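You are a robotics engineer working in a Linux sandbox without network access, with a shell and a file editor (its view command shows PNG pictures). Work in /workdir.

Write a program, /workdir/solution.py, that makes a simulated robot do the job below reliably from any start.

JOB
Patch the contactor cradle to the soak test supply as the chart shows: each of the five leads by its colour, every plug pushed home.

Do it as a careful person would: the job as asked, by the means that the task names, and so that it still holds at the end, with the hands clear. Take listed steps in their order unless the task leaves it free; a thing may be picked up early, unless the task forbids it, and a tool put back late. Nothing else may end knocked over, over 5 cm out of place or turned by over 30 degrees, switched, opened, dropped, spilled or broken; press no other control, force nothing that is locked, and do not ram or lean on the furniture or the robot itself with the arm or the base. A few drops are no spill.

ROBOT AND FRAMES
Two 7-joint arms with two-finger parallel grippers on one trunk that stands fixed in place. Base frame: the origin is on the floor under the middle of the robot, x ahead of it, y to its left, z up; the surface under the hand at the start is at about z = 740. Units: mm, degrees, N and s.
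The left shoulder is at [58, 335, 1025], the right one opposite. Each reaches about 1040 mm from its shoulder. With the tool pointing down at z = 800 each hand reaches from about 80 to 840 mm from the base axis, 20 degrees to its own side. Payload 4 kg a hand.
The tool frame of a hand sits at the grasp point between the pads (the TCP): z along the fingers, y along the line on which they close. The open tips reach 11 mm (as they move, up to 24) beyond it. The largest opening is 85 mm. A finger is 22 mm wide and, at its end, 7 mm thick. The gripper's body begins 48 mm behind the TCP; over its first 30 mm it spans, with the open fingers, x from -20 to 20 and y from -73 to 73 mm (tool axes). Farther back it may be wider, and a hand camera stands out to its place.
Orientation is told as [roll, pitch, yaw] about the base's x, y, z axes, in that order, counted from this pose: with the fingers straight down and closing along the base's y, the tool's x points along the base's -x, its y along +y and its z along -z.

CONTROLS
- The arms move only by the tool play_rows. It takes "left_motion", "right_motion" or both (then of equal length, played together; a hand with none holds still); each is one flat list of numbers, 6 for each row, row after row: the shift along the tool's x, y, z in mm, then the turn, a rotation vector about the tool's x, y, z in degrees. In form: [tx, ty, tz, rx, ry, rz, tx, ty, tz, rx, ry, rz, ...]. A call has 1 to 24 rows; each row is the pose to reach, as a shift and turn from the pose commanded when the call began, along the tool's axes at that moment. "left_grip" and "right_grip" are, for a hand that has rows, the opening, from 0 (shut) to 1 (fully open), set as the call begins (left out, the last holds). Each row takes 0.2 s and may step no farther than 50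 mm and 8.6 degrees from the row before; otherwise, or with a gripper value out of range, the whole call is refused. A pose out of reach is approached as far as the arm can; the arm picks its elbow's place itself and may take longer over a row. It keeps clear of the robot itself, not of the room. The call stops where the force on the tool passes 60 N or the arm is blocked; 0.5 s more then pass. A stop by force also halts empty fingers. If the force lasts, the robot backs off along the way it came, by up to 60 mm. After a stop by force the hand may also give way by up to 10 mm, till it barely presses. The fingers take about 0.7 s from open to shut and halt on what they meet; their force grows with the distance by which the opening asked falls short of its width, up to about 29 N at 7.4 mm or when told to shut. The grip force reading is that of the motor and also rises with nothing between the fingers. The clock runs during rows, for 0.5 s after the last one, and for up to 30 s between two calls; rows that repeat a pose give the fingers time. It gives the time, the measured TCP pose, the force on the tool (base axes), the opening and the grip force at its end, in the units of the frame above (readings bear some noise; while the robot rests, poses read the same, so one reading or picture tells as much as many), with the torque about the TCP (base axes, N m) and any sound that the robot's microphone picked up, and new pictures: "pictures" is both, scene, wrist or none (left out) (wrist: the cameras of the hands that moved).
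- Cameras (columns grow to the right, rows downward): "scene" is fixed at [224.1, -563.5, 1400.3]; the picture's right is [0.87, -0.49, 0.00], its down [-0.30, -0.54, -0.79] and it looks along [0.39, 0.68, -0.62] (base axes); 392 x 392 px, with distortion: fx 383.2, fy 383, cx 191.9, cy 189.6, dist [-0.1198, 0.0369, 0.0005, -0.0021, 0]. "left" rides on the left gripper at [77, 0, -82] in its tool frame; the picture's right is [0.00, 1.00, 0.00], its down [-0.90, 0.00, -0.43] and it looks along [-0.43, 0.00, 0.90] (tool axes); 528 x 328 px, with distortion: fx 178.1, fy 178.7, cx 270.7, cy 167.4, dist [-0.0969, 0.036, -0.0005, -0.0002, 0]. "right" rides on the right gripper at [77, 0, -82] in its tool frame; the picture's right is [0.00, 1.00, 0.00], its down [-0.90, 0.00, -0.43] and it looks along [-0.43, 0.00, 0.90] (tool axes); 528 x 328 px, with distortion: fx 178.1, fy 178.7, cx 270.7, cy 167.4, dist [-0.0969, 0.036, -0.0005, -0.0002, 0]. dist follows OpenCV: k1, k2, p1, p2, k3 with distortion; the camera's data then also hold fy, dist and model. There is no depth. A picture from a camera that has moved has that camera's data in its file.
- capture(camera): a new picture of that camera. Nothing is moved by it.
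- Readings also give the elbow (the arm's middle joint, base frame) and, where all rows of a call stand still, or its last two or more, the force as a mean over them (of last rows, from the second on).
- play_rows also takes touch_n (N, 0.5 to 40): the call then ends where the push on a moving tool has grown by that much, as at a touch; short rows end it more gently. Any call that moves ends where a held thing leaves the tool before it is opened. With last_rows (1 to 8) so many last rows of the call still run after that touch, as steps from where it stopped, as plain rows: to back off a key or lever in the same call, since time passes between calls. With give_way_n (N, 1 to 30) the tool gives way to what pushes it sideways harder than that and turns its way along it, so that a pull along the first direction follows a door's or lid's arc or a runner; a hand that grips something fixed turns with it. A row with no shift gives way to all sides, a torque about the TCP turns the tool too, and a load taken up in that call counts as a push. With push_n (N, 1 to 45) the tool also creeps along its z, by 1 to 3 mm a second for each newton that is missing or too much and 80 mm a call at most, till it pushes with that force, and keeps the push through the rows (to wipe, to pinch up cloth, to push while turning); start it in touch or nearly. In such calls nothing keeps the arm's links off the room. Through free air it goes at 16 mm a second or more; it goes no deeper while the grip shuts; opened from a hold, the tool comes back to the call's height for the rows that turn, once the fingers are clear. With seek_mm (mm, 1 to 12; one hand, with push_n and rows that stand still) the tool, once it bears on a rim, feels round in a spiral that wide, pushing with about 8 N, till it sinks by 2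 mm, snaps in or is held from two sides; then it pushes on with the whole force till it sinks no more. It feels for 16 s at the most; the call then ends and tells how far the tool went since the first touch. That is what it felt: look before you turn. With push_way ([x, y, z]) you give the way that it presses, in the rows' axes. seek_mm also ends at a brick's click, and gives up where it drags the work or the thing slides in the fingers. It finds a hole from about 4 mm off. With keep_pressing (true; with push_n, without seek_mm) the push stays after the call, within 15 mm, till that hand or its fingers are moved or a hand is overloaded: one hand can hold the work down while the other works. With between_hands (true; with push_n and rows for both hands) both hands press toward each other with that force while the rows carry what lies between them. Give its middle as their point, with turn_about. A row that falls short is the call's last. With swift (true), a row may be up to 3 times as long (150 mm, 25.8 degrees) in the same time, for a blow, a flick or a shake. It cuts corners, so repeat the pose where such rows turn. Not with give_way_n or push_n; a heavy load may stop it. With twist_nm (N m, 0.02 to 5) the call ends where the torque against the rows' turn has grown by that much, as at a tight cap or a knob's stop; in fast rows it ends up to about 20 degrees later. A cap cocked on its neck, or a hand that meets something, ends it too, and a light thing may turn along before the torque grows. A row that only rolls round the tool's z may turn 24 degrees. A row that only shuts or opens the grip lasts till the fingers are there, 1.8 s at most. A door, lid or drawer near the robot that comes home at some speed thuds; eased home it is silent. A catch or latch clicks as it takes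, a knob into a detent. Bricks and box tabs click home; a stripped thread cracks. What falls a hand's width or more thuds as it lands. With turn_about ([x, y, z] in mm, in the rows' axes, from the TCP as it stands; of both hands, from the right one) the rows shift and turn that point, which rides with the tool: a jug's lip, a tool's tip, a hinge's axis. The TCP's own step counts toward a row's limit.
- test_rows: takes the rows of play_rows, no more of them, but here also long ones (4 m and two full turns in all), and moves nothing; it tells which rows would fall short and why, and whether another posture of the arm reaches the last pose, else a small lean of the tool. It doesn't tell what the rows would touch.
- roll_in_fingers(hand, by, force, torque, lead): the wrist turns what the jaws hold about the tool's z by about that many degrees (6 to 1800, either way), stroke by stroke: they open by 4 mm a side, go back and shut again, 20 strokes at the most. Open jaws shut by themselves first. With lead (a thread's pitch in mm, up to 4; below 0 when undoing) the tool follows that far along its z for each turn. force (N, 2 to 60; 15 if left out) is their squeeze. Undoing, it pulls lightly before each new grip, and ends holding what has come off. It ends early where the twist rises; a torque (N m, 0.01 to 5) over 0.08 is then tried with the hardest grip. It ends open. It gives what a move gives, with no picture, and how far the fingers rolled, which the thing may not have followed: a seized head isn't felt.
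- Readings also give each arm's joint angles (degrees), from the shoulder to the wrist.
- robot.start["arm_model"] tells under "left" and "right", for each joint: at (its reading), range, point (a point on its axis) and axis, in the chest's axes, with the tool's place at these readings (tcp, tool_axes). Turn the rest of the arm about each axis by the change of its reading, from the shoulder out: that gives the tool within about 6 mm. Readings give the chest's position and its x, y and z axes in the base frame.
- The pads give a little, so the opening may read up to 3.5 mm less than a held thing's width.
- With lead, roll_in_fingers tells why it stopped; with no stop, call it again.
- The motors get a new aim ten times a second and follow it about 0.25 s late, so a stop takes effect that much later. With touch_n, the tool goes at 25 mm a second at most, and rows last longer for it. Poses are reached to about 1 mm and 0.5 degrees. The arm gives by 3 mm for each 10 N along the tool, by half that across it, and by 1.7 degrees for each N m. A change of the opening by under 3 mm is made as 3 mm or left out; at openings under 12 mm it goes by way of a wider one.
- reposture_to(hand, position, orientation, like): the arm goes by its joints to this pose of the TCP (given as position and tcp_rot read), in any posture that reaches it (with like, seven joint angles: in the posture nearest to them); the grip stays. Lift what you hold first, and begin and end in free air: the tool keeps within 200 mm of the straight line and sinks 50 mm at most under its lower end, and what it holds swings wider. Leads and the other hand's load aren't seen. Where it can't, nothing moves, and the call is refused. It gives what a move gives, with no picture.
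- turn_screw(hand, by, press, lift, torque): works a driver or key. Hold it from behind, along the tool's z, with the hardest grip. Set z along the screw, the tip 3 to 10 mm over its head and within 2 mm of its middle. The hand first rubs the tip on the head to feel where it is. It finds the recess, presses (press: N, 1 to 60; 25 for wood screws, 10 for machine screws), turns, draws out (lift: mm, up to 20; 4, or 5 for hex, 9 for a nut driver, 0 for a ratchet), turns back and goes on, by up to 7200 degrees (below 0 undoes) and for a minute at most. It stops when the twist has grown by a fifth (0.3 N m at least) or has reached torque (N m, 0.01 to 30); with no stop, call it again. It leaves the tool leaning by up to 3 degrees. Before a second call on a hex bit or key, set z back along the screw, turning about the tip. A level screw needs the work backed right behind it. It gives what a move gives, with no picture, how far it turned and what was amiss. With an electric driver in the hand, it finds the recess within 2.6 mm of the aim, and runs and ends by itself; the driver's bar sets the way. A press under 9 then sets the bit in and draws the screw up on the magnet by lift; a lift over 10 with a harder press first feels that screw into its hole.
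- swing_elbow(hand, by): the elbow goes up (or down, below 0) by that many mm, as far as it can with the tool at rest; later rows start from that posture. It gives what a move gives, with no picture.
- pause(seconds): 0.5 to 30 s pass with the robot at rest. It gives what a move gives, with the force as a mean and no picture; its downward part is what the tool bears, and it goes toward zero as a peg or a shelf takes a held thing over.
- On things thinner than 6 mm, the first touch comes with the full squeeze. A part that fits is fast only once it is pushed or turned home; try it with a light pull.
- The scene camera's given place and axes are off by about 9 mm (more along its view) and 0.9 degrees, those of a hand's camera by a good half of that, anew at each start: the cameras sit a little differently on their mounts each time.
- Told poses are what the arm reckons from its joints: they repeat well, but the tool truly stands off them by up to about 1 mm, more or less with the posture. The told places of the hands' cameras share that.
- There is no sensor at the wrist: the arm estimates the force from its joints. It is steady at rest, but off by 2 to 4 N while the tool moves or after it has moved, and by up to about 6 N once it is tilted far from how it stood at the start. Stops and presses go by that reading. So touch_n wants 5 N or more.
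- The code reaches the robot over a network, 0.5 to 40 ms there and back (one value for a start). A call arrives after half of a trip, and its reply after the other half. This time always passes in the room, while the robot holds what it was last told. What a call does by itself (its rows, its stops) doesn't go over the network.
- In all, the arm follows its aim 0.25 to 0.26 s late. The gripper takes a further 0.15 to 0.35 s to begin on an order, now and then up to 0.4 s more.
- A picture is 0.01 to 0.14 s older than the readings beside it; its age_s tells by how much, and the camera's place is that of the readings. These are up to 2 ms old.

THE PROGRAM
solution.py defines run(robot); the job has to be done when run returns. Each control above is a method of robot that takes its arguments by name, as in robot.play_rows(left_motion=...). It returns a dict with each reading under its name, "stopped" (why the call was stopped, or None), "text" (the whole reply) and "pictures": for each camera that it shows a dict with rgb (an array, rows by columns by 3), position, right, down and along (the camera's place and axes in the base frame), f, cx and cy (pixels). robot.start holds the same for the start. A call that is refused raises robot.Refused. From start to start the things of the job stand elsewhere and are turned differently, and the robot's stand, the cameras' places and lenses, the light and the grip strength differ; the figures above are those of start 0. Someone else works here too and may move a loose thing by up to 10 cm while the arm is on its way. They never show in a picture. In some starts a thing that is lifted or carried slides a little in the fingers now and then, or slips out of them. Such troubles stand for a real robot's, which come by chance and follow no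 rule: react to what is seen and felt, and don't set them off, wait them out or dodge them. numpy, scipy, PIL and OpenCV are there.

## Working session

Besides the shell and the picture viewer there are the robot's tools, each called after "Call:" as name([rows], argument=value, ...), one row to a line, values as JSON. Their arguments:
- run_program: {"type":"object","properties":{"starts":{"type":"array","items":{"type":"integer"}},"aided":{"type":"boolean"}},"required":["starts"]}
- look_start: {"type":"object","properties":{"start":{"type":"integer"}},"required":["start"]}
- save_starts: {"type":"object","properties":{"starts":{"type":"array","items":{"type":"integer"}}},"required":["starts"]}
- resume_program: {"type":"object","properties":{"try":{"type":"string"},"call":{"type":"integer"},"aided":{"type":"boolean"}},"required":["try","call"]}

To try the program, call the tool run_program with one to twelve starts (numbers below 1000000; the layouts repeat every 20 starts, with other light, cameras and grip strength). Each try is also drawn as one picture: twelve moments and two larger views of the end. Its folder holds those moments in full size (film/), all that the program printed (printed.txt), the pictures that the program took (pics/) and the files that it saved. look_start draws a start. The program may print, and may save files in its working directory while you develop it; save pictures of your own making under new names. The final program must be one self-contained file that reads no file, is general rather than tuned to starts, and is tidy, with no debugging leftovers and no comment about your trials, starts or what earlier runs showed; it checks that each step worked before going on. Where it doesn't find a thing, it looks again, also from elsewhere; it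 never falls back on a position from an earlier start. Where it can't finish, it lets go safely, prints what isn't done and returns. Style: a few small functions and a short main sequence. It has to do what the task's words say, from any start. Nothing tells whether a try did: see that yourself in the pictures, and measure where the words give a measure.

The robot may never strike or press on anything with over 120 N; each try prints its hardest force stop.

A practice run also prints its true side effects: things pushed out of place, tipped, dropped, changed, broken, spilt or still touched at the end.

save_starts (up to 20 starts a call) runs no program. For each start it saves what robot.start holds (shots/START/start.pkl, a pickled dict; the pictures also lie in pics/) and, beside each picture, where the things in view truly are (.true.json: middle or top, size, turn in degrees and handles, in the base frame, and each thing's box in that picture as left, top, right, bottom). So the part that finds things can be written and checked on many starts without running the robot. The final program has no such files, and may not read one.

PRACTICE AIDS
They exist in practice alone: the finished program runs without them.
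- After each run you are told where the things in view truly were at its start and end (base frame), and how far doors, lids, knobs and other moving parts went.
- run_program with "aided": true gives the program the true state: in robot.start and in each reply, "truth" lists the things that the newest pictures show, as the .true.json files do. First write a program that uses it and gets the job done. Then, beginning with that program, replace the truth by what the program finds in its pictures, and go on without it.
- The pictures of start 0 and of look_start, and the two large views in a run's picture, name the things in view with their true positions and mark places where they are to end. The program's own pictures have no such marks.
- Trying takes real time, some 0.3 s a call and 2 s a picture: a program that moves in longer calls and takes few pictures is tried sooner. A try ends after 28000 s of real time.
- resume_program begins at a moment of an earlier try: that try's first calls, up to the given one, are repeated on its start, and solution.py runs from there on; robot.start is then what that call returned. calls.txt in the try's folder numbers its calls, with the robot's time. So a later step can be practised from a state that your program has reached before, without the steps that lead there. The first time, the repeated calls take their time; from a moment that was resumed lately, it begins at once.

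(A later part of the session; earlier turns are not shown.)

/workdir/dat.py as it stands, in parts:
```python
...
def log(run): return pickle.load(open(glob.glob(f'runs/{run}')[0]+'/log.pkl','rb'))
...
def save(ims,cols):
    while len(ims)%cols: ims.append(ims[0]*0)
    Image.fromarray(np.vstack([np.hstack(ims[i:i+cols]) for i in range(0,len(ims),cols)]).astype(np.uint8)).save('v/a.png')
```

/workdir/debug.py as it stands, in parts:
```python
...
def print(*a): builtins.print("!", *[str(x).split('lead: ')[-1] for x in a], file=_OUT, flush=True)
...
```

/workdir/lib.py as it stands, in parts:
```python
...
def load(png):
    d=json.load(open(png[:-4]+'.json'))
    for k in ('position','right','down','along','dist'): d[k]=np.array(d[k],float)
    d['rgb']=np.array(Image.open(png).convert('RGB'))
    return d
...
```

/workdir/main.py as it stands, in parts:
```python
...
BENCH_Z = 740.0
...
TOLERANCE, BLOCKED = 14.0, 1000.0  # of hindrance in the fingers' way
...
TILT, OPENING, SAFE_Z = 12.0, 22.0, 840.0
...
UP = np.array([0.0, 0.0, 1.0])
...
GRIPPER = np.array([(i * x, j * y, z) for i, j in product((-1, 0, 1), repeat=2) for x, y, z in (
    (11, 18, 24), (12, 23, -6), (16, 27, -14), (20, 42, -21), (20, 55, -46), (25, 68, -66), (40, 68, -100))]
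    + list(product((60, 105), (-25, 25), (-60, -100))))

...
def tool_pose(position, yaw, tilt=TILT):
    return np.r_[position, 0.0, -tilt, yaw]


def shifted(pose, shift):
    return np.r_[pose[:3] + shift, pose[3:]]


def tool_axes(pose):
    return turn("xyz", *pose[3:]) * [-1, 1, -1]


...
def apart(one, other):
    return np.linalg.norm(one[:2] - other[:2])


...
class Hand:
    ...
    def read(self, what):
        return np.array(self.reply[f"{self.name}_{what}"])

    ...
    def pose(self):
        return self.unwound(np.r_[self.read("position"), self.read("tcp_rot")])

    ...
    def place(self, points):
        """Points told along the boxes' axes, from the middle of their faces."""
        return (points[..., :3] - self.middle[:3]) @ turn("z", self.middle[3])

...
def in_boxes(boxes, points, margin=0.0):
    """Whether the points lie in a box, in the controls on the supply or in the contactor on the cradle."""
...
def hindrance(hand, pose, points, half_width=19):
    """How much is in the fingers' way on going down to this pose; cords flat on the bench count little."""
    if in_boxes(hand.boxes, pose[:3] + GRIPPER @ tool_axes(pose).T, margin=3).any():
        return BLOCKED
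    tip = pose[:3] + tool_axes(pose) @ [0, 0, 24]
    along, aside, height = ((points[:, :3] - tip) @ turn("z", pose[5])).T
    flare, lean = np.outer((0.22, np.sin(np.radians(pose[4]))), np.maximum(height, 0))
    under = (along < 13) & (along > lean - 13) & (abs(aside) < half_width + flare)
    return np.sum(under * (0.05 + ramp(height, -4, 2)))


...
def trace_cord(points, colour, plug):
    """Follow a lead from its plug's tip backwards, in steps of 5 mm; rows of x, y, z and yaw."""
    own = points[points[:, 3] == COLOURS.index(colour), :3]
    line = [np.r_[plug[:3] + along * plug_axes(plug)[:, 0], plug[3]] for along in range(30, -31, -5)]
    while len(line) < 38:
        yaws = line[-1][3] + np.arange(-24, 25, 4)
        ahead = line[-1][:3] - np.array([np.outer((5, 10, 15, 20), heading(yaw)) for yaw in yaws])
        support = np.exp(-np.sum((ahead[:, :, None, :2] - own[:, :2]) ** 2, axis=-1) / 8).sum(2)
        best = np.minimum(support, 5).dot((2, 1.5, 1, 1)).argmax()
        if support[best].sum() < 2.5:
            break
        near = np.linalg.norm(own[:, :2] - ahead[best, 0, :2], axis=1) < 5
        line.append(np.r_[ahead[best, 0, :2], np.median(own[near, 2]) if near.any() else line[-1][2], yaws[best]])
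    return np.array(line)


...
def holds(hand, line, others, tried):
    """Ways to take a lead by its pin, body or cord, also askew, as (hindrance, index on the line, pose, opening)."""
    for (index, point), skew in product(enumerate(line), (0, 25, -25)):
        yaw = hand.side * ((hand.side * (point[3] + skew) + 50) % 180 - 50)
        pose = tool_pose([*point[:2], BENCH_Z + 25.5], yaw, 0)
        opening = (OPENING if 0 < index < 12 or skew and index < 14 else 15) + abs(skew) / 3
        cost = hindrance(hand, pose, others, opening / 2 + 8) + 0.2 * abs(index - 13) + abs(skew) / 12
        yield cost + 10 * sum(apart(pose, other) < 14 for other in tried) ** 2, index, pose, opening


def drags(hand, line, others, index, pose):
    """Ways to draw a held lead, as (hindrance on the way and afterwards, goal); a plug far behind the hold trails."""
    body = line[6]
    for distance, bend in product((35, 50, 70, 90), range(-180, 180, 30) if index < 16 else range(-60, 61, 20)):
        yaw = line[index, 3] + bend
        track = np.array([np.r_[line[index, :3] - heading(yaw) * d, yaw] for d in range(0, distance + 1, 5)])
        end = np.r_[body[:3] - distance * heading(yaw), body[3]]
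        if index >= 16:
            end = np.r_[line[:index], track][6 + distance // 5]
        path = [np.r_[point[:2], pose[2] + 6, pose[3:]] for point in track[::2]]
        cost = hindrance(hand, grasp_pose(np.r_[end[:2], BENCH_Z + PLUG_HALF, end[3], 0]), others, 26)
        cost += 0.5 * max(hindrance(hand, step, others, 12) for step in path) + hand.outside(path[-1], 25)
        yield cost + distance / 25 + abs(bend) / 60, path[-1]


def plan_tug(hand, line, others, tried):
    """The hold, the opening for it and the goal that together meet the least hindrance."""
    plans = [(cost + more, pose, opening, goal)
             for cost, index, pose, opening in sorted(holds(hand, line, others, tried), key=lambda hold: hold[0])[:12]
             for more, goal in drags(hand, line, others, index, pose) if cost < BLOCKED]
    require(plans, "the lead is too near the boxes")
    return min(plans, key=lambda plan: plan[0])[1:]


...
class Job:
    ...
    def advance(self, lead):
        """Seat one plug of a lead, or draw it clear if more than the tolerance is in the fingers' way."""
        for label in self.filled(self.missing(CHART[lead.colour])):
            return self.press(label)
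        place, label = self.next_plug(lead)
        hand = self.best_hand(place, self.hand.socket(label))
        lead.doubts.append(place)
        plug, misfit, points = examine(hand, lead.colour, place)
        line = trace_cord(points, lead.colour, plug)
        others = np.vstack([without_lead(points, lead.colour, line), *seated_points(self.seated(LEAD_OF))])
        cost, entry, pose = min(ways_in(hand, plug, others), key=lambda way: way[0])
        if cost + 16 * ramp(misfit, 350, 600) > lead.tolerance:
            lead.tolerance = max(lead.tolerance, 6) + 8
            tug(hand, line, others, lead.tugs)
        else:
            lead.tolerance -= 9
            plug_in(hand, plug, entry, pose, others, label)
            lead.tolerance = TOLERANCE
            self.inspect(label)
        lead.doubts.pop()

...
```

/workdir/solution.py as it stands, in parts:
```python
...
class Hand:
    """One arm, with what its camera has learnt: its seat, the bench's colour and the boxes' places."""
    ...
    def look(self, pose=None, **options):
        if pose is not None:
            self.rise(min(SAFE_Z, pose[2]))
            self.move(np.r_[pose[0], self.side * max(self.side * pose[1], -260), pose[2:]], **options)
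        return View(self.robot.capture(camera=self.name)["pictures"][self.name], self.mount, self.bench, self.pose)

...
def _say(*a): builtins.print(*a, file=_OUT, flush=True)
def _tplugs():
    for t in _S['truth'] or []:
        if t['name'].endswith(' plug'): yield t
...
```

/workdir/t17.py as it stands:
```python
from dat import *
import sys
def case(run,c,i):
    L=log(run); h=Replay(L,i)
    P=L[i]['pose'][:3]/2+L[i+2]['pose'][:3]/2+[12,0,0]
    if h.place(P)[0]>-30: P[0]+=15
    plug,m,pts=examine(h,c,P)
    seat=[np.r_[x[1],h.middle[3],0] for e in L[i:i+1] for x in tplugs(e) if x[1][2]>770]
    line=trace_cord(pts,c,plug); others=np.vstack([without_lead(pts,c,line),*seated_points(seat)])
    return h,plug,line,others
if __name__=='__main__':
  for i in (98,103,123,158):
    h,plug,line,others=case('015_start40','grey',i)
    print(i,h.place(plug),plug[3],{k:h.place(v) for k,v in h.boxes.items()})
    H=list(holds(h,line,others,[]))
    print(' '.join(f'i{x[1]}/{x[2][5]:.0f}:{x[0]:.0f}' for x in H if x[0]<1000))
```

```bash
cd /workdir && grep -E "^  (42[2-5]|43[7-9]|440|45[6-9]) " runs/015_start56/log.txt | cut -c1-200; grep -E "^[A-Z!]" runs/015_start56/log.txt | sed -n '/E grey l p119/,$p' | head -12| cut -c1-100 | tr '\n' '|'; echo; grep -E "^  (38[5-7]) " runs/015_start60/log.txt | cut -c1-200;  grep -E "^  (52[8-9]) " runs/015_start53/log.txt | cut -c1-200; python ex.py 015_start56 grey:102 grey:107 015_start53 grey:125 red:37 red:42 red:47
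```

```text
  422 l 544s go_down [505.1 288.2 840.    0.  -12.   52.9] e [ 0.2 -0.4 -0.6  0.1  0.2 -0.1] F [-0.3 -1.4  0.4] w 22.1 
  423 l 545s go_down [505.1 288.2 805.5   0.  -12.   52.9] e [-0.3  0.4 -0.2  0.1  0.2 -0.1] F [-0.8 -0.4  0.5] w 22.1 
  424 l 547s go_down [505.1 288.2 770.5   0.  -12.   52.9] e [ 0.5 -0.7  5.9  0.1  0.2 -0.1] F [-0.5 -0.5 -0.1] w 22.1 stopped in row 8 (left hand): the force on the tool changed 
  425 l 548s patch [505.6 287.5 776.4   0.1 -11.8  52.8] e [0.  0.1 0.1 0.  0.  0. ] F [-0.3 -0.5 -0.1] w 22.1 
  437 l 563s go_down [505.1 288.1 840.    0.  -12.   53.2] e [ 0.2 -0.   0.   0.  -0.2 -0.2] F [-1.3  0.2  0.5] w 22.1 
  438 l 564s go_down [505.1 288.1 805.5   0.  -12.   53.2] e [-0.3  0.3 -0.2  0.  -0.2 -0.3] F [-1.  -1.9 -0.6] w 22.1 
  439 l 566s go_down [505.1 288.1 770.5   0.  -12.   53.2] e [ 0.5 -0.5  6.2  0.  -0.3 -0.3] F [-1.  -0.9 -1. ] w 22.1 stopped in row 8 (left hand): the force on the tool changed 
  440 l 567s patch [505.6 287.6 776.7   0.  -12.3  52.9] e [ 0.1  0.1  0.3 -0.1  0.   0. ] F [-1. -1. -1.] w 22.1 
  456 l 586s go_down [525.7 315.2 840.    0.    0.   53.1] e [ 0.7  0.5  0.4 -0.2 -0.1  0.1] F [ 0.   0.1 -0.9] w 14.8 
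  457 l 587s go_down [525.7 315.2 800.5   0.    0.   53.1] e [-0.2 -0.4 -0.5 -0.1 -0.1  0. ] F [-1.  -0.7 -0.4] w 14.8 
  458 l 589s go_down [525.7 315.2 765.5   0.    0.   53.1] e [ 0.8 -1.3  6.1 -0.1 -0.1  0. ] F [-0.9 -1.   1.3] w 14.8 stopped in row 8 (left hand): the force on the tool changed 
  459 l 590s patch [526.5 313.9 771.6  -0.1  -0.1  53.1] e [ 0.   0.  -0.1  0.   0.   0. ] F [-0.8 -0.5 -0.8] w 22.1 
E grey l p119 c455 [-86 207 0 53 0] [0 0 -0 0]|G 7/7[3 3]|S 458 go_down the force on the tool ch [-1 -1 1]|! something is in the fingers' way|E grey l p126 c474 [-86 207 0 53 0] [0 0 -0 0]|G 6/6[3 3]|I [1 1 1 0]|P 16.8s[0.4 -0.1]|C L3 -1.6 [0 1 0 0]|E grey l p134 c509 [-107 217 0 43 0] [1 1 -0 0]|G 0/0[0 0]|I [1 1 -0 0]|
  385 l 498s go_down [518.9 289.5 802.5   0.  -12.   77.6] e [-0.1 -0.2  0.2  0.  -0.1 -0. ] F [-1.2  0.  -1.2] w 22.1 
  386 l 501s go_down [518.9 289.5 767.5   0.  -12.   77.6] e [ 1.8 -0.5  4.4  0.  -0.1 -0. ] F [-1.6 -0.6  0.6] w 22.1 stopped in row 9 (left hand): the force on the tool changed 
  387 l 502s grasp [520.7 289.  771.9   0.  -12.1  77.6] e [-0.1 -0.1  0.2  0.   0.   0. ] F [-1.6 -0.9 -0.4] w 12.7 
  528 l 670s go_down [561.8 194.3 805.5   0.  -12.   12.7] e [-0.5 -0.2 -0.4  0.  -0.1  0.1] F [ 0.2 -0.6  0.7] w 22.0 
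  529 l 672s go_down [561.8 194.3 770.5   0.  -12.   12.7] e [-0.4 -0.7  8.   0.1  0.  -0. ] F [-1.7 -0.5  2.6] w 22.0 stopped in row 8 (left hand): the force on the tool changed 
grey:102 m149 23.3 0.9s; grey:107 m227 7.1 0.9s; grey:125 m265 12.7 0.6s; red:37 m336 39.0 0.5s; red:42 m295 17.8 0.5s; red:47 m1127 35.1 0.8s; 
```

View /workdir/v/a.png

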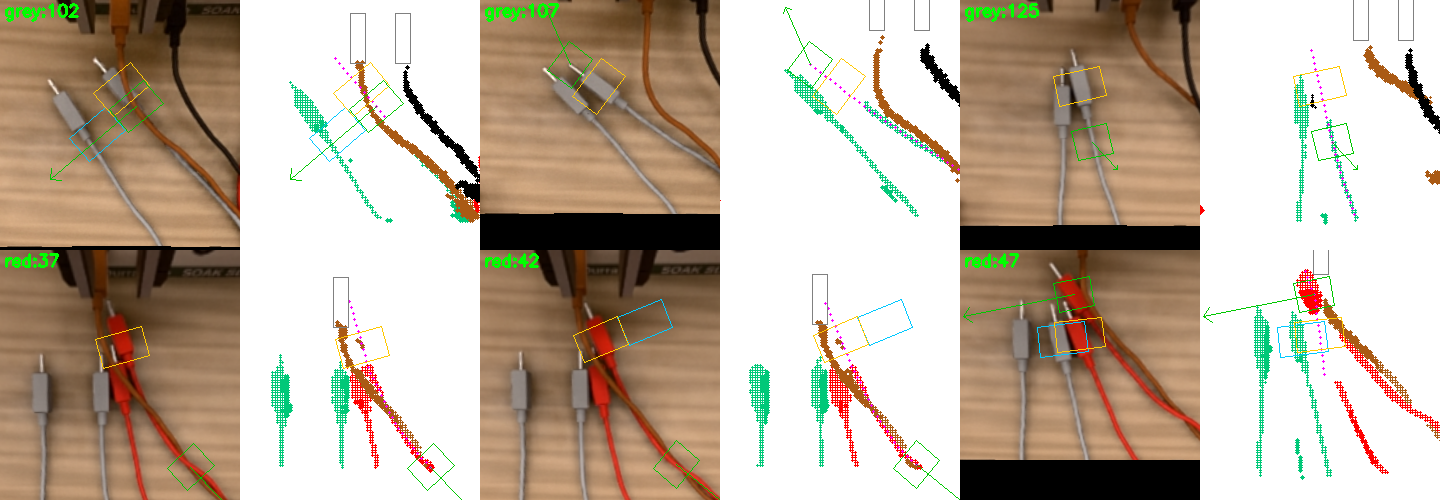

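```bash
cd /workdir && python - <<'E'
s=open('main.py').read()
def rep(a,b):
    global s
    assert s.count(a)==1,(a,s.count(a))
    s=s.replace(a,b)
rep('''    (11, 18, 24), (12, 23, -6), (16, 27, -14), (20, 42, -21), (20, 55, -46), (25, 68, -66), (40, 68, -100))]
''','''    (11, 18, 24), (12, 23, -6), (14, 27, -14), (14, 42, -21), (20, 25, -21), (10, 55, -46), (20, 30, -46),
    (14, 68, -66), (25, 45, -66), (40, 68, -100))]
''')
rep('''    if in_boxes(hand.boxes, pose[:3] + GRIPPER @ tool_axes(pose).T, margin=3).any():
''','''    gripper = GRIPPER + np.sign(GRIPPER) * [0, half_width - 19, 0]
    if in_boxes(hand.boxes, pose[:3] + gripper @ tool_axes(pose).T, margin=3).any():
''')
rep('''    for (index, point), skew in product(enumerate(line), (0, 25, -25)):
''','''    for (index, point), (skew, wide) in product(enumerate(line), ((0, 22), (25, 30), (-25, 30), (45, 44), (-45, 44))):
''')
rep("opening = (OPENING if 0 < index < 12 or skew and index < 14 else 15) + abs(skew) / 3","opening = wide if 0 < index < 12 or skew and index < 14 else wide - 7")
rep("0.2 * abs(index - 13) + abs(skew) / 12","0.2 * abs(index - 13) + (skew / 17) ** 2")
rep("            lead.tolerance -= 9\n","            lead.tolerance = min(lead.tolerance - 9, max(cost - 3, 3))\n")
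open('main.py','w').write(s)
E
cat > resume.py <<'E'
# resume.py RUN CALL hand label,label(missing) -> solution.py that carries on from there
import sys,pickle,numpy as np
run,call,hand,miss=sys.argv[1],int(sys.argv[2]),sys.argv[3],sys.argv[4].split(',')
L=pickle.load(open(f'runs/{run}/log.pkl','rb'))
st={}
for e in L:
    if e['tag'] not in('survey','search_boxes'): st[e['hand']]=(e['mount'].tolist(),e['bench'].tolist(),{k:v.tolist() for k,v in e['boxes'].items()})
for n in('left','right'): st.setdefault(n,next(iter(st.values())))
open('solution.py','w').write(open('main.py').read()+open('debug.py').read()+f'''
def _prep(j):
    for h in j.hands:
        m,b,x={st!r}[h.name]
        h.mount,h.bench,h.boxes=np.array(m),np.array(b),{{k:np.array(v) for k,v in x.items()}}
    j.hand=j.hands[{int(hand=='r')}]
    j.gaps={{l:(None if l in {miss!r} else 0.0) for l in j.gaps}}
Job.prepare=_prep
_CAP=1100
''')
E
python t17.py | cut -c1-200; python ex.py 015_start40 grey:85 grey:98 grey:103 grey:123 grey:158 grey:108; sed -n '390,395p;408,413p' runs/015_start40/calls.txt | cut -c1-100; grep -E "^  (39[0-5]|40[6-9]|41[0-2]) " runs/015_start40/log.txt | cut -c1-70
```

```text
98 [-40.07 203.04 -31.44] 59.515687327174334 {'supply': array([ -0.05, 104.89,   0.05]), 'cradle': array([   0.05, -104.89,   -0.05])}
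i0/85:5 i4/15:111 i5/15:142 i6/15:162 i7/15:159 i8/35:148 i8/15:142 i9/35:149 i9/15:122 i10/35:130 i10/15:111 i11/35:108 i11/15:104 i12/60:100 i12/35:82 i12/15:98
103 [-34.32 193.8  -31.44] 53.61097501765704 {'supply': array([ -0.05, 104.89,   0.05]), 'cradle': array([   0.05, -104.89,   -0.05])}
i5/9:191 i6/9:192 i7/9:180 i8/29:182 i8/9:181 i9/29:159 i9/9:179 i10/29:145 i10/9:176 i11/29:131 i11/9:166 i12/54:101 i12/29:117 i12/9:147
123 [-44.54 203.24 -31.44] 53.37632082909638 {'supply': array([ -0.05, 104.89,   0.05]), 'cradle': array([   0.05, -104.89,   -0.05])}
i1/98:9 i1/8:35 i2/8:62 i3/8:89 i4/8:112 i5/28:76 i5/8:122 i6/28:99 i6/8:128 i7/28:114 i7/8:123 i8/28:116 i8/8:103 i9/53:102 i9/28:110 i9/8:84 i10/53:105 i10/28:94 i10/8:72 i11/53:93 i11/28:69 i11/8:6
158 [-30.06 189.49 -31.44] 47.36699292589259 {'supply': array([ -0.05, 104.89,   0.05]), 'cradle': array([   0.05, -104.89,   -0.05])}
i5/2:187 i6/2:204 i7/2:231 i8/22:192 i8/2:219 i9/22:183 i9/2:209 i10/22:175 i10/2:214 i11/22:161 i11/2:198 i12/47:101 i12/22:146 i12/2:169
grey:85 m73 1000.0 0.8s; grey:98 m106 95.8 0.8s; grey:103 m120 1000.0 0.9s; grey:123 m101 62.2 0.8s; grey:158 m120 1000.0 0.8s; grey:108 m119 1000.0 1.6s; 390 509.7 s play_rows
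391 509.8 s capture
392 511.5 s play_rows
393 511.5 s capture
394 513.2 s play_rows
395 513.2 s capture
408 531.0 s play_rows
409 533.1 s play_rows
410 533.1 s capture
411 534.9 s play_rows
412 534.9 s capture
413 536.6 s play_rows
  390 l 510s loose_plugs [444.9 -24.2 947.9   0.    0.    0. ] e [-0.2
  392 l 512s loose_plugs [504.8 125.8 947.9   0.  -12.    0. ] e [-0.1
  394 l 513s examine [545.9 190.8 832.9   0.  -23.    0. ] e [ 0.  -0.
  406 l 529s tug [538.9 209.6 764.8  -0.2   0.1  34. ] e [ 0.5 -0.1  1
  407 l 530s tug [539.  209.6 765.3  -0.2   0.1  34. ] e [-1.1  1.4  0
  408 l 531s patch [539.  209.6 840.   -0.2   0.1  34. ] e [-1.4  1.1 
  409 l 533s loose_plugs [444.9 -24.2 947.9   0.    0.    0. ] e [ 0.4
  411 l 535s loose_plugs [504.8 125.8 947.9   0.  -12.    0. ] e [-0.5
```

View /workdir/v/a.png

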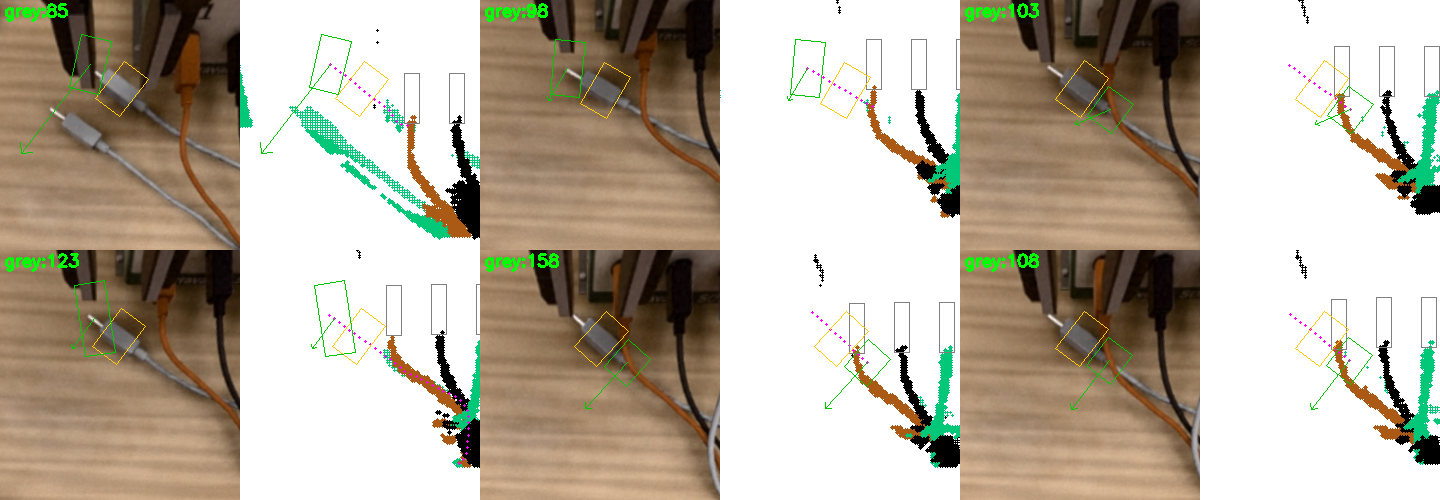

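```bash
cd /workdir && python - <<'E'
s=open('main.py').read()
def rep(a,b):
    global s
    assert s.count(a)==1,(a,s.count(a))
    s=s.replace(a,b)
rep("GRIPPER + np.sign(GRIPPER) * [0, half_width - 19, 0]","GRIPPER + np.sign(GRIPPER) * (GRIPPER[:, 2:] > -50) * [0, half_width - 19, 0]")
rep("for along in range(30, -31, -5)]","for along in (35, *range(25, -31, -5))]")
open('main.py','w').write(s)
E
python t17.py | cut -c1-120|grep -v supply; python resume.py 015_start40 408 l 5
```

```text
i0/85:5 i2/105:9 i3/105:9 i4/15:111 i5/15:142 i6/15:162 i7/15:159 i8/35:148 i8/15:142 i9/35:149 i9/15:122 i10/35:130 i10
i5/9:191 i6/9:192 i7/9:180 i8/29:182 i8/9:181 i9/29:159 i9/9:179 i10/29:145 i10/9:176 i11/29:131 i11/9:166 i12/54:101 i1
i0/98:10 i1/98:9 i1/8:35 i2/8:62 i3/8:89 i4/8:112 i5/28:76 i5/8:122 i6/28:99 i6/8:128 i7/28:114 i7/8:123 i8/28:116 i8/8:
i5/2:187 i6/2:204 i7/2:231 i8/22:192 i8/2:219 i9/22:183 i9/2:209 i10/22:175 i10/2:214 i11/22:161 i11/2:198 i12/47:101 i1
```

```bash
cd /workdir && cat > t18.py <<'E'
from t17 import *
for i in (103,158):
    h,plug,line,others=case('015_start40','grey',i)
    for sk,w in((25,30),(45,44)):
        pose=tool_pose([*line[0,:2],BENCH_Z+25.5],line[0,3]+sk,0)
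        g=GRIPPER + np.sign(GRIPPER) * (GRIPPER[:, 2:] > -50) * [0, w/2+8 - 19, 0]
        P=pose[:3]+g@tool_axes(pose).T; b=in_boxes(h.boxes,P,3)
        print(i,sk,h.place(pose),[(g[k].tolist(),h.place(P[k]).round().tolist()) for k in np.nonzero(b)[0]][:5])
E
python t18.py
```

```text
103 25 [-13.55 221.97 -12.44] [([12.0, -27.0, -6.0], [11.0, 205.0, -6.0]), ([14.0, -31.0, -14.0], [14.0, 202.0, 2.0]), ([14.0, -46.0, -21.0], [29.0, 199.0, 9.0]), ([20.0, -29.0, -21.0], [11.0, 197.0, 9.0]), ([10.0, -59.0, -46.0], [42.0, 200.0, 34.0])]
103 45 [-13.55 221.97 -12.44] [([105.0, -25.0, -60.0], [27.0, 122.0, 48.0])]
158 25 [ -6.35 215.23 -12.44] [([0.0, -46.0, -21.0], [37.0, 201.0, 9.0]), ([0.0, -59.0, -46.0], [50.0, 197.0, 34.0]), ([0.0, -68.0, -66.0], [58.0, 195.0, 54.0]), ([11.0, -22.0, 24.0], [11.0, 198.0, -36.0]), ([12.0, -27.0, -6.0], [16.0, 196.0, -6.0])]
158 45 [ -6.35 215.23 -12.44] [([12.0, -34.0, -6.0], [28.0, 205.0, -6.0]), ([14.0, -38.0, -14.0], [32.0, 203.0, 2.0]), ([14.0, -53.0, -21.0], [47.0, 203.0, 9.0]), ([20.0, -36.0, -21.0], [30.0, 197.0, 9.0]), ([20.0, -41.0, -46.0], [35.0, 197.0, 34.0])]
```

```bash
cd /workdir && python - <<'E'
s=open('main.py').read()
def rep(a,b):
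    global s
    assert s.count(a)==1,(a,s.count(a))
    s=s.replace(a,b)
rep("under = (along < 13) & (along > lean - 13) & (abs(aside)","under = (abs(along - lean / 2) < 13 + abs(lean) / 2) & (abs(aside)")
a=s.index("        pose = tool_pose([*point[:2], BENCH_Z + 25.5], yaw, 0)"); b=s.index("def drags(")
s=s[:a]+'''        opening = wide if 0 < index < 12 or skew and index < 14 else wide - 7
        for tilt in (0, 15, -15):
            pose = tool_pose([*point[:2], BENCH_Z + 1.5 + abs(tilt) / 6], yaw, tilt)
            pose = shifted(pose, tool_axes(pose) @ [0, 0, -24])
            cost = hindrance(hand, pose, others, opening / 2 + 8) + 0.2 * abs(index - 13) + (skew / 17) ** 2
            if cost < BLOCKED:
                yield cost + 10 * sum(apart(pose, other) < 14 for other in tried) ** 2, index, pose, opening
                break


'''+s[b:]
rep("for more, goal in drags(hand, line, others, index, pose) if cost < BLOCKED]","for more, goal in drags(hand, line, others, index, pose)]")
rep("path = [np.r_[point[:2], pose[2] + 6, pose[3:]] for point in track[::2]]","path = [shifted(pose, point[:3] - track[0, :3] + 6 * UP) for point in track[::2]]")
open('main.py','w').write(s)
E
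python t17.py | cut -c1-120|grep -v supply; python resume.py 015_start40 408 l 5;  grep -E "^  (58[0-9]) " runs/015_start40/log.txt | cut -c1-70
```

```text
i0/60:3 i0/85:5 i0/105:10 i0/15:10 i1/85:5 i1/105:9 i1/15:30 i2/85:4 i2/105:9 i2/15:68 i3/85:4 i3/35:36 i3/105:9 i3/15:1
i0/79:5 i0/99:10 i1/99:9 i1/9:127 i2/9:167 i3/9:211 i4/29:173 i4/9:236 i5/29:210 i5/9:191 i6/29:221 i6/9:192 i7/29:211 i
i0/53:3 i0/78:5 i0/98:10 i0/8:10 i1/78:5 i1/28:8 i1/98:9 i1/8:35 i2/78:4 i2/28:19 i2/98:9 i2/8:62 i3/28:42 i3/98:9 i3/8:
i0/92:11 i2/2:210 i3/2:248 i4/22:214 i4/2:245 i5/22:244 i5/2:187 i6/22:247 i6/2:204 i7/22:231 i7/2:231 i8/47:233 i8/22:1
  580 r 725s seat_gap [ 573.4 -159.9  846.     0.   -12.    -0. ] e [-
  582 r 726s seat_gap [ 573.4 -123.9  846.     0.   -12.    -0. ] e [-
  584 r 728s loose_plugs [443.4 -24.7 948.1   0.    0.   -0.1] e [-0.2
  586 r 730s loose_plugs [503.6 125.3 948.1   0.  -12.   -0.1] e [-0.6
  588 r 734s park [ 380. -480. 1030.    0.    0.  -60.] e [ 0.8  0.5 -
  589 l 738s examine [554.8 178.2 832.9   0.  -23.    0. ] e [-0.1  0.
```

Call:
resume_program(try="015_start40", call=408, aided=true)

```text
start 40: the program ran to its end; ended at 1101 s after 552 calls; force stops 0; side effects: none; picture: runs/016_start40/film.png
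truly, at the start (base frame, mm): brown lead middle [340.0, -3.0, 743.0]; brown plug middle [451.0, 64.0, 746.0], turned -69.0 degrees; brown plug middle [468.0, 19.0, 746.0], turned -69.0 degrees; black lead middle [325.0, -160.0, 744.0]; black plug middle [451.0, -127.0, 747.0], turned -86.0 degrees; black plug middle [455.0, -174.0, 746.0], turned -86.0 degrees; grey lead middle [482.0, 217.0, 744.0]; grey plug middle [571.0, 312.0, 746.0], turned -54.0 degrees; grey plug middle [599.0, 273.0, 746.0], turned -54.0 degrees; red lead middle [414.0, 161.0, 743.0]; red plug middle [540.0, 195.0, 747.0], turned -85.0 degrees; red plug middle [544.0, 147.0, 746.0], turned -85.0 degrees; blue lead middle [395.0, -96.0, 743.0]; blue plug middle [524.0, -45.0, 746.0], turned -77.0 degrees; blue plug middle [517.0, -96.0, 746.0], turned -76.0 degrees; grease pen middle [610.0, -270.0, 795.0], turned -90.0 degrees
truly, at the end (base frame, mm): brown lead middle [474.0, 82.0, 760.0]; brown plug middle [582.0, 212.0, 778.0], turned -90.0 degrees; brown plug middle [582.0, -34.0, 778.0], turned -90.0 degrees; black lead middle [469.0, 51.0, 761.0]; black plug middle [581.0, 175.0, 777.0], turned -90.0 degrees; black plug middle [582.0, -70.0, 778.0], turned -90.0 degrees; grey lead middle [486.0, 115.0, 751.0]; grey plug middle [582.0, 140.0, 778.0], turned -90.0 degrees; grey plug middle [572.0, 220.0, 746.0], turned -30.0 degrees; red lead middle [458.0, 54.0, 755.0]; red plug middle [582.0, 104.0, 778.0], turned -90.0 degrees; red plug middle [582.0, 2.0, 778.0], turned -90.0 degrees; blue lead middle [465.0, -37.0, 759.0]; blue plug middle [582.0, 68.0, 778.0], turned -90.0 degrees; blue plug middle [582.0, -142.0, 778.0], turned -90.0 degrees; burnt coil middle [495.0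, 430.0, 757.0], turned -84.0 degrees
```

```bash
cd /workdir && grep -E "^[A-Z!]" runs/016_start40/log.txt | cut -c1-90 | tr '\n' '|' | cut -c1-1500; echo; grep -E "^  [0-9]+ . [0-9]+s (go_down|tug)" runs/016_start40/log.txt | head -14 | cut -c1-170
```

```text
E grey l p2 c10 [-34 194 0 54 0] [-2 0 -0 0]|G 1000/1000[-0 0]|! the fingers closed on nothing|E grey l p7 c26 [-29 189 0 57 0] [-1 0 -0 0]|G 1000/1000[-0 0]|S 29 go_down the force on the tool ch [0 -2 3]|! something is in the fingers' way|E grey l p12 c41 [-29 189 0 57 0] [-2 0 -0 0]|G 1000/1000[0 0]|S 44 go_down the force on the tool ch [1 -1 0]|! something is in the fingers' way|! the plug is not where it was seen|! the plug is not where it was seen|! the plug is not where it was seen|! the plug is not where it was seen|! the plug is not where it was seen|! the plug is not where it was seen|! the plug is not where it was seen|C L1 -0.1 [-2 -1 0 1]|C L2 -1.9 [-1 -1 0 0]|C L3 -1.2 [-1 -1 0 1]|C 24V -1.2 [-1 -1 0 0]|C 0V -1.3 [-1 -1 0 0]|C A1 -1.4 [-1 -1 0 0]|C 1 2.2 [-1 -1 0 0]|C 3 -2.1 [-1 -1 0 0]|C 5 None |C A2 -1.5 [1 -0 -0 0]|E grey l p94 c227 [-29 189 0 57 0] [-2 0 -0 0]|G 1000/1000[0 0]|S 230 go_down the force on the tool ch [2 0 0]|! something is in the fingers' way|E grey l p99 c242 [-29 189 0 57 0] [-2 0 -0 0]|G 1000/1000[0 -0]|! the fingers closed on nothing|E grey l p104 c258 [-23 182 0 58 0] [-2 0 -0 0]|G 1000/1000[-0 0]|S 261 go_down the force on the tool ch [1 -1 -2]|! something is in the fingers' way|E grey l p109 c273 [-22 183 -1 55 -5] [-3 1 0 0]|G 1000/1000[-0 0]|S 276 go_down the force on the tool ch [0 0 3]|! something is in the fingers' way|! the plug is not where it was seen|! the plug is not where it was seen|! the plug is not where it was seen|! the p

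  11 l 546s go_down [582.5 264.3 840.    0.   15.   78.9] e [0.1 0.2 0.4 0.3 0.1 0.1] F [ 0.  -0.9 -1.7] w 29.9 
  12 l 548s go_down [582.5 264.3 802.2   0.   15.   78.9] e [ 0.  -0.3 -0.2 -0.3  0.1 -0.1] F [-0.2 -0.8 -0.2] w 29.9 
  13 l 550s go_down [582.5 264.3 767.2   0.   15.   78.9] e [ 0.4  0.4 -0.3 -0.3  0.1 -0.1] F [ 0.3 -2.  -0.3] w 29.9 
  14 l 551s tug [582.6 264.4 767.1  -0.1  15.   78.8] e [ 0.7 -0.2 -0.1  0.1 -0.1  0.1] F [ 1.1 -1.2 -0.9] w 0.0 
  27 l 568s go_down [546.1 194.3 840.    0.  -15.   56.9] e [ 0.3 -0.4 -0.1  0.   0.   0.1] F [ 1.4 -1.8  1.1] w 15.0 
  28 l 569s go_down [546.1 194.3 802.2   0.  -15.   56.9] e [-0.2  0.1 -0.2  0.   0.   0. ] F [-0.4 -1.3 -1.6] w 15.0 
  29 l 571s go_down [546.1 194.3 767.2   0.  -15.   56.9] e [-0.5  0.4 29.2  0.  -0.2 -0.1] F [ 0.1 -2.2  2.9] w 14.3 stopped in row 4 (left hand): the force on the tool 
  42 l 588s go_down [546.2 194.4 840.    0.  -15.   56.9] e [-0.5 -0.1 -0.2  0.1 -0.1 -0.2] F [ 1.1 -0.4 -3.5] w 15.0 
  43 l 589s go_down [546.2 194.4 802.2   0.  -15.   56.9] e [ 0.5 -0.4 -0.6 -0.2  0.1 -0.1] F [ 2.5 -2.5 -0.4] w 15.0 
  44 l 590s go_down [546.2 194.4 767.2   0.  -15.   56.9] e [ 0.   0.6 30.6 -0.2  0.  -0.2] F [ 1.2 -0.8  0.1] w 14.3 stopped in row 3 (left hand): the force on the tool 
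  228 l 758s go_down [542.4 191.3 840.    0.  -15.   48.8] e [ 0.2 -0.9  0.4  0.3 -0.2  0.2] F [ 1.8  0.  -0.7] w 15.3 
  229 l 759s go_down [542.4 191.3 802.2   0.  -15.   48.8] e [ 0.2  0.2 -0.6 -0.1  0.1  0.2] F [ 1.1 -1.6 -1.8] w 15.3 
  230 l 760s go_down [542.4 191.3 767.2   0.  -15.   48.8] e [ 0.5  0.7 31.5 -0.2  0.1  0.2] F [1.8 0.  0.1] w 15.3 stopped in row 3 (left hand): the force on the tool ch
  243 l 778s go_down [586.1 260.5 840.    0.   15.   82. ] e [-0.3 -0.3  0.   0.1  0.   0.1] F [ 1.8 -1.4 -1.7] w 30.3 
```

```bash
cd /workdir && sed -i 's|BENCH_Z + 1.5 + abs(tilt) / 6\]|BENCH_Z + 1.5 + abs(tilt) / 30]|' main.py && sed -i 's/^_CAP=1100/_CAP=680/' resume.py && python resume.py 015_start40 408 l 5
```

```text
(no output)
```

Call:
resume_program(try="015_start40", call=408, aided=true)

```text
start 40: the program ran to its end; ended at 700 s after 161 calls; force stops 0; side effects: none; picture: runs/017_start40/film.png
truly, at the start (base frame, mm): brown lead middle [340.0, -3.0, 743.0]; brown plug middle [451.0, 64.0, 746.0], turned -69.0 degrees; brown plug middle [468.0, 19.0, 746.0], turned -69.0 degrees; black lead middle [325.0, -160.0, 744.0]; black plug middle [451.0, -127.0, 747.0], turned -86.0 degrees; black plug middle [455.0, -174.0, 746.0], turned -86.0 degrees; grey lead middle [482.0, 217.0, 744.0]; grey plug middle [571.0, 312.0, 746.0], turned -54.0 degrees; grey plug middle [599.0, 273.0, 746.0], turned -54.0 degrees; red lead middle [414.0, 161.0, 743.0]; red plug middle [540.0, 195.0, 747.0], turned -85.0 degrees; red plug middle [544.0, 147.0, 746.0], turned -85.0 degrees; blue lead middle [395.0, -96.0, 743.0]; blue plug middle [524.0, -45.0, 746.0], turned -77.0 degrees; blue plug middle [517.0, -96.0, 746.0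], turned -76.0 degrees; grease pen middle [610.0, -270.0, 795.0], turned -90.0 degrees
truly, at the end (base frame, mm): brown lead middle [473.0, 82.0, 760.0]; brown plug middle [582.0, 212.0, 778.0], turned -89.0 degrees; brown plug middle [582.0, -34.0, 778.0], turned -90.0 degrees; black lead middle [470.0, 52.0, 761.0]; black plug middle [582.0, 176.0, 777.0], turned -90.0 degrees; black plug middle [582.0, -70.0, 778.0], turned -90.0 degrees; grey lead middle [485.0, 118.0, 751.0]; grey plug middle [582.0, 140.0, 778.0], turned -90.0 degrees; grey plug middle [574.0, 224.0, 746.0], turned -38.0 degrees; red lead middle [458.0, 54.0, 755.0]; red plug middle [582.0, 104.0, 778.0], turned -90.0 degrees; red plug middle [582.0, 2.0, 778.0], turned -90.0 degrees; blue lead middle [465.0, -37.0, 759.0]; blue plug middle [582.0, 68.0, 778.0], turned -90.0 degrees; blue plug middle [582.0, -142.0, 778.0], turned -90.0 degrees; burnt coil middle [495.0, 430.0, 757.0], turned -84.0 degrees
```

```bash
cd /workdir && grep -E "^[A-Z!]" runs/017_start40/log.txt | cut -c1-90 | tr '\n' '|' | cut -c1-900; echo; grep -E "^  [0-9]+ . [0-9]+s (go_down|tug)" runs/017_start40/log.txt | head -9 | cut -c1-170
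```

```text
E grey l p2 c10 [-34 194 0 54 0] [-1 0 -0 0]|G 1000/1000[0 0]|! the fingers closed on nothing|E grey l p7 c26 [-23 186 0 51 0] [-1 -0 -0 0]|G 1000/1000[0 0]|S 29 go_down the force on the tool ch [-2 1 2]|! something is in the fingers' way|! the plug is not where it was seen|! the plug is not where it was seen|E grey l p28 c77 [-22 187 0 51 0] [-2 -0 -0 0]|G 1000/1000[-0 0]|S 80 go_down the force on the tool ch [1 -2 -1]|! something is in the fingers' way|! the plug is not where it was seen|! the plug is not where it was seen|! the plug is not where it was seen|E grey l p62 c156 [-22 188 1 44 -8] [-3 -0 -1 0]|G 1000/1000[0 -0]|S 159 go_down the force on the tool ch [1 1 0]|! something is in the fingers' way|! TIME UP|END 700.3 cpu 18|

  11 l 546s go_down [582.3 264.1 840.    0.   15.   78.9] e [ 0.6 -0.2  0.2 -0.2  0.   0.2] F [ 0.2 -2.1 -1.2] w 29.9 
  12 l 548s go_down [582.3 264.1 800.2   0.   15.   78.9] e [-1.   0.   0.4  0.1  0.1  0.2] F [ 0.7 -2.  -0.7] w 29.9 
  13 l 550s go_down [582.3 264.1 765.2   0.   15.   78.9] e [-0.2 -0.4  0.2  0.   0.   0.1] F [ 2.  -2.2 -0.1] w 29.9 
  14 l 551s tug [582.2 264.  765.2   0.   15.   78.9] e [0.4 0.4 0.4 0.  0.  0.2] F [ 1.2 -2.   1.1] w 0.0 
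  27 l 569s go_down [543.4 187.8 840.    0.    0.   43.1] e [ 0.2  0.1 -0.4  0.1 -0.1 -0. ] F [ 0.3 -0.8 -1.1] w 15.0 
  28 l 570s go_down [543.4 187.8 800.5   0.    0.   43.1] e [ 0.2 -0.3  0.9  0.1 -0.2 -0.1] F [-1.7 -1.2  3.7] w 15.0 
  29 l 571s go_down [543.4 187.8 765.5   0.    0.   43.1] e [ 1.6 -1.2 34.1 -0.2 -0.2 -0.1] F [-1.8  0.7  2.2] w 15.3 stopped in row 4 (left hand): the force on the tool 
  78 l 619s go_down [549.6 194.2 840.    0.  -15.   51. ] e [ 0.1 -0.  -0.2  0.2  0.1  0.1] F [ 2.  -1.7  0.2] w 15.0 
  79 l 620s go_down [549.6 194.2 800.2   0.  -15.   51. ] e [ 0.3 -0.1  1.6 -0.1  0.   0.2] F [ 0.  -1.3  3.9] w 15.0 
```

```bash
cd /workdir && python resume.py 015_start40 408 l 5 && cat >> solution.py <<'E'
_g = Hand.grip
def _g2(h, o):
    h.look(); _say('X', [np.array(t['centre']) for t in _tplugs() if t['name'].startswith('grey')])
    w = _g(h, o); h.look(); _say('X', w, [np.array(t['centre']) for t in _tplugs() if t['name'].startswith('grey')]); return w
Hand.grip = _g2
_CAP = 545
E
```

```text
(no output)
```

Call:
resume_program(try="015_start40", call=408, aided=true)

```text
start 40: the program ran to its end; ended at 553 s after 20 calls; force stops 0; side effects: none; picture: runs/018_start40/film.png
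truly, at the start (base frame, mm): brown lead middle [340.0, -3.0, 743.0]; brown plug middle [451.0, 64.0, 746.0], turned -69.0 degrees; brown plug middle [468.0, 19.0, 746.0], turned -69.0 degrees; black lead middle [325.0, -160.0, 744.0]; black plug middle [451.0, -127.0, 747.0], turned -86.0 degrees; black plug middle [455.0, -174.0, 746.0], turned -86.0 degrees; grey lead middle [482.0, 217.0, 744.0]; grey plug middle [571.0, 312.0, 746.0], turned -54.0 degrees; grey plug middle [599.0, 273.0, 746.0], turned -54.0 degrees; red lead middle [414.0, 161.0, 743.0]; red plug middle [540.0, 195.0, 747.0], turned -85.0 degrees; red plug middle [544.0, 147.0, 746.0], turned -85.0 degrees; blue lead middle [395.0, -96.0, 743.0]; blue plug middle [524.0, -45.0, 746.0], turned -77.0 degrees; blue plug middle [517.0, -96.0, 746.0], turned -76.0 degrees; grease pen middle [610.0, -270.0, 795.0], turned -90.0 degrees
truly, at the end (base frame, mm): brown lead middle [474.0, 83.0, 760.0]; brown plug middle [582.0, 212.0, 778.0], turned -91.0 degrees; brown plug middle [582.0, -34.0, 778.0], turned -90.0 degrees; black lead middle [470.0, 53.0, 761.0]; black plug middle [582.0, 176.0, 778.0], turned -90.0 degrees; black plug middle [582.0, -70.0, 778.0], turned -90.0 degrees; grey lead middle [487.0, 114.0, 751.0]; grey plug middle [582.0, 140.0, 778.0], turned -90.0 degrees; grey plug middle [572.0, 219.0, 746.0], turned -28.0 degrees; red lead middle [458.0, 53.0, 755.0]; red plug middle [582.0, 104.0, 778.0], turned -90.0 degrees; red plug middle [582.0, 2.0, 778.0], turned -90.0 degrees; blue lead middle [465.0, -37.0, 759.0]; blue plug middle [582.0, 68.0, 778.0], turned -90.0 degrees; blue plug middle [582.0, -142.0, 778.0], turned -90.0 degrees; burnt coil middle [495.0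, 430.0, 757.0], turned -84.0 degrees
```

```bash
cd /workdir && grep -E "^[A-Z!]" runs/018_start40/log.txt | cut -c1-120; python - <<'E'
from dat import *
L=log('018_start40'); ims=[]
for e in L[5:9]:
    im=e['pic']['rgb'][120:260,190:350]; ims.append(cv2.resize(im,None,fx=2.4,fy=2.4,interpolation=cv2.INTER_CUBIC)[::-1,::-1])
save(ims,4)
E
```

```text
E grey l p2 c10 [-34 194 0 54 0] [-1 0 -0 0]
G 1000/1000[0 0]
X [array([582., 140., 778.]), array([562., 232., 746.])]
X 0.0 [array([582., 140., 778.]), array([572., 219., 748.])]
! the fingers closed on nothing
X [array([582., 140., 778.]), array([572., 219., 748.])]
X 22.1 [array([582., 140., 778.]), array([572., 219., 746.])]
! TIME UP
END 553.1 cpu 4
```

View /workdir/v/a.png

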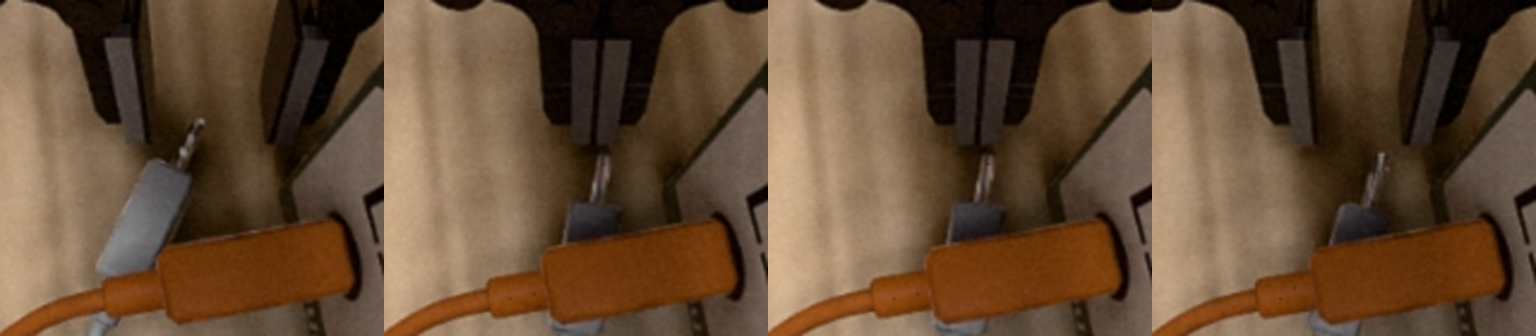

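```bash
cd /workdir && python - <<'E'
s=open('main.py').read()
def rep(a,b):
    global s
    assert s.count(a)==1,(a,s.count(a))
    s=s.replace(a,b)
rep("for along in (35, *range(25, -31, -5))]","for along in (28, *range(25, -31, -5))]")
open('main.py','w').write(s)
E
python t17.py | cut -c1-120|grep -v supply; python resume.py 015_start40 408 l 5
```

```text
i0/60:3 i0/85:5 i0/105:10 i0/15:20 i1/85:5 i1/105:9 i1/15:35 i2/85:4 i2/105:9 i2/15:73 i3/85:4 i3/35:39 i3/105:9 i3/15:1
i0/99:10 i1/99:9 i1/9:134 i2/9:173 i3/9:218 i4/29:181 i4/9:239 i5/29:214 i5/9:191 i6/29:223 i6/9:192 i7/29:214 i7/9:180 
i0/78:5 i0/28:6 i0/98:10 i0/8:26 i1/78:5 i1/28:9 i1/98:9 i1/8:35 i2/78:4 i2/28:24 i2/98:9 i2/8:62 i3/28:48 i3/98:9 i3/8:
i2/2:216 i3/2:255 i4/22:220 i4/2:253 i5/22:249 i5/2:187 i6/22:249 i6/2:204 i7/22:232 i7/2:231 i8/22:192 i8/2:219 i9/47:2
```

Call:
resume_program(try="015_start40", call=408, aided=true)

```text
start 40: the program ran to its end; ended at 648 s after 98 calls; force stops 0; side effects: none; picture: runs/019_start40/film.png
truly, at the start (base frame, mm): brown lead middle [340.0, -3.0, 743.0]; brown plug middle [451.0, 64.0, 746.0], turned -69.0 degrees; brown plug middle [468.0, 19.0, 746.0], turned -69.0 degrees; black lead middle [325.0, -160.0, 744.0]; black plug middle [451.0, -127.0, 747.0], turned -86.0 degrees; black plug middle [455.0, -174.0, 746.0], turned -86.0 degrees; grey lead middle [482.0, 217.0, 744.0]; grey plug middle [571.0, 312.0, 746.0], turned -54.0 degrees; grey plug middle [599.0, 273.0, 746.0], turned -54.0 degrees; red lead middle [414.0, 161.0, 743.0]; red plug middle [540.0, 195.0, 747.0], turned -85.0 degrees; red plug middle [544.0, 147.0, 746.0], turned -85.0 degrees; blue lead middle [395.0, -96.0, 743.0];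 blue plug middle [524.0, -45.0, 746.0], turned -77.0 degrees; blue plug middle [517.0, -96.0, 746.0], turned -76.0 degrees; grease pen middle [610.0, -270.0, 795.0], turned -90.0 degrees
truly, at the end (base frame, mm): brown lead middle [484.0, 59.0, 761.0]; brown plug middle [582.0, 212.0, 778.0], turned -89.0 degrees; brown plug middle [582.0, -34.0, 778.0], turned -90.0 degrees; black lead middle [477.0, 32.0, 763.0]; black plug middle [582.0, 176.0, 778.0], turned -90.0 degrees; black plug middle [582.0, -70.0, 778.0], turned -90.0 degrees; grey lead middle [490.0, 20.0, 770.0]; grey plug middle [582.0, 140.0, 778.0], turned -89.0 degrees; grey plug middle [582.0, -106.0, 778.0], turned -91.0 degrees; red lead middle [466.0, 29.0, 757.0]; red plug middle [582.0, 104.0, 778.0], turned -90.0 degrees; red plug middle [582.0, 2.0, 778.0], turned -90.0 degrees; blue lead middle [466.0, -43.0, 759.0]; blue plug middle [582.0, 68.0, 778.0], turned -90.0 degrees; blue plug middle [582.0, -142.0, 778.0], turned -90.0 degrees; scrap tray middle [375.0, 410.0, 753.0], turned -90.0 degrees
```

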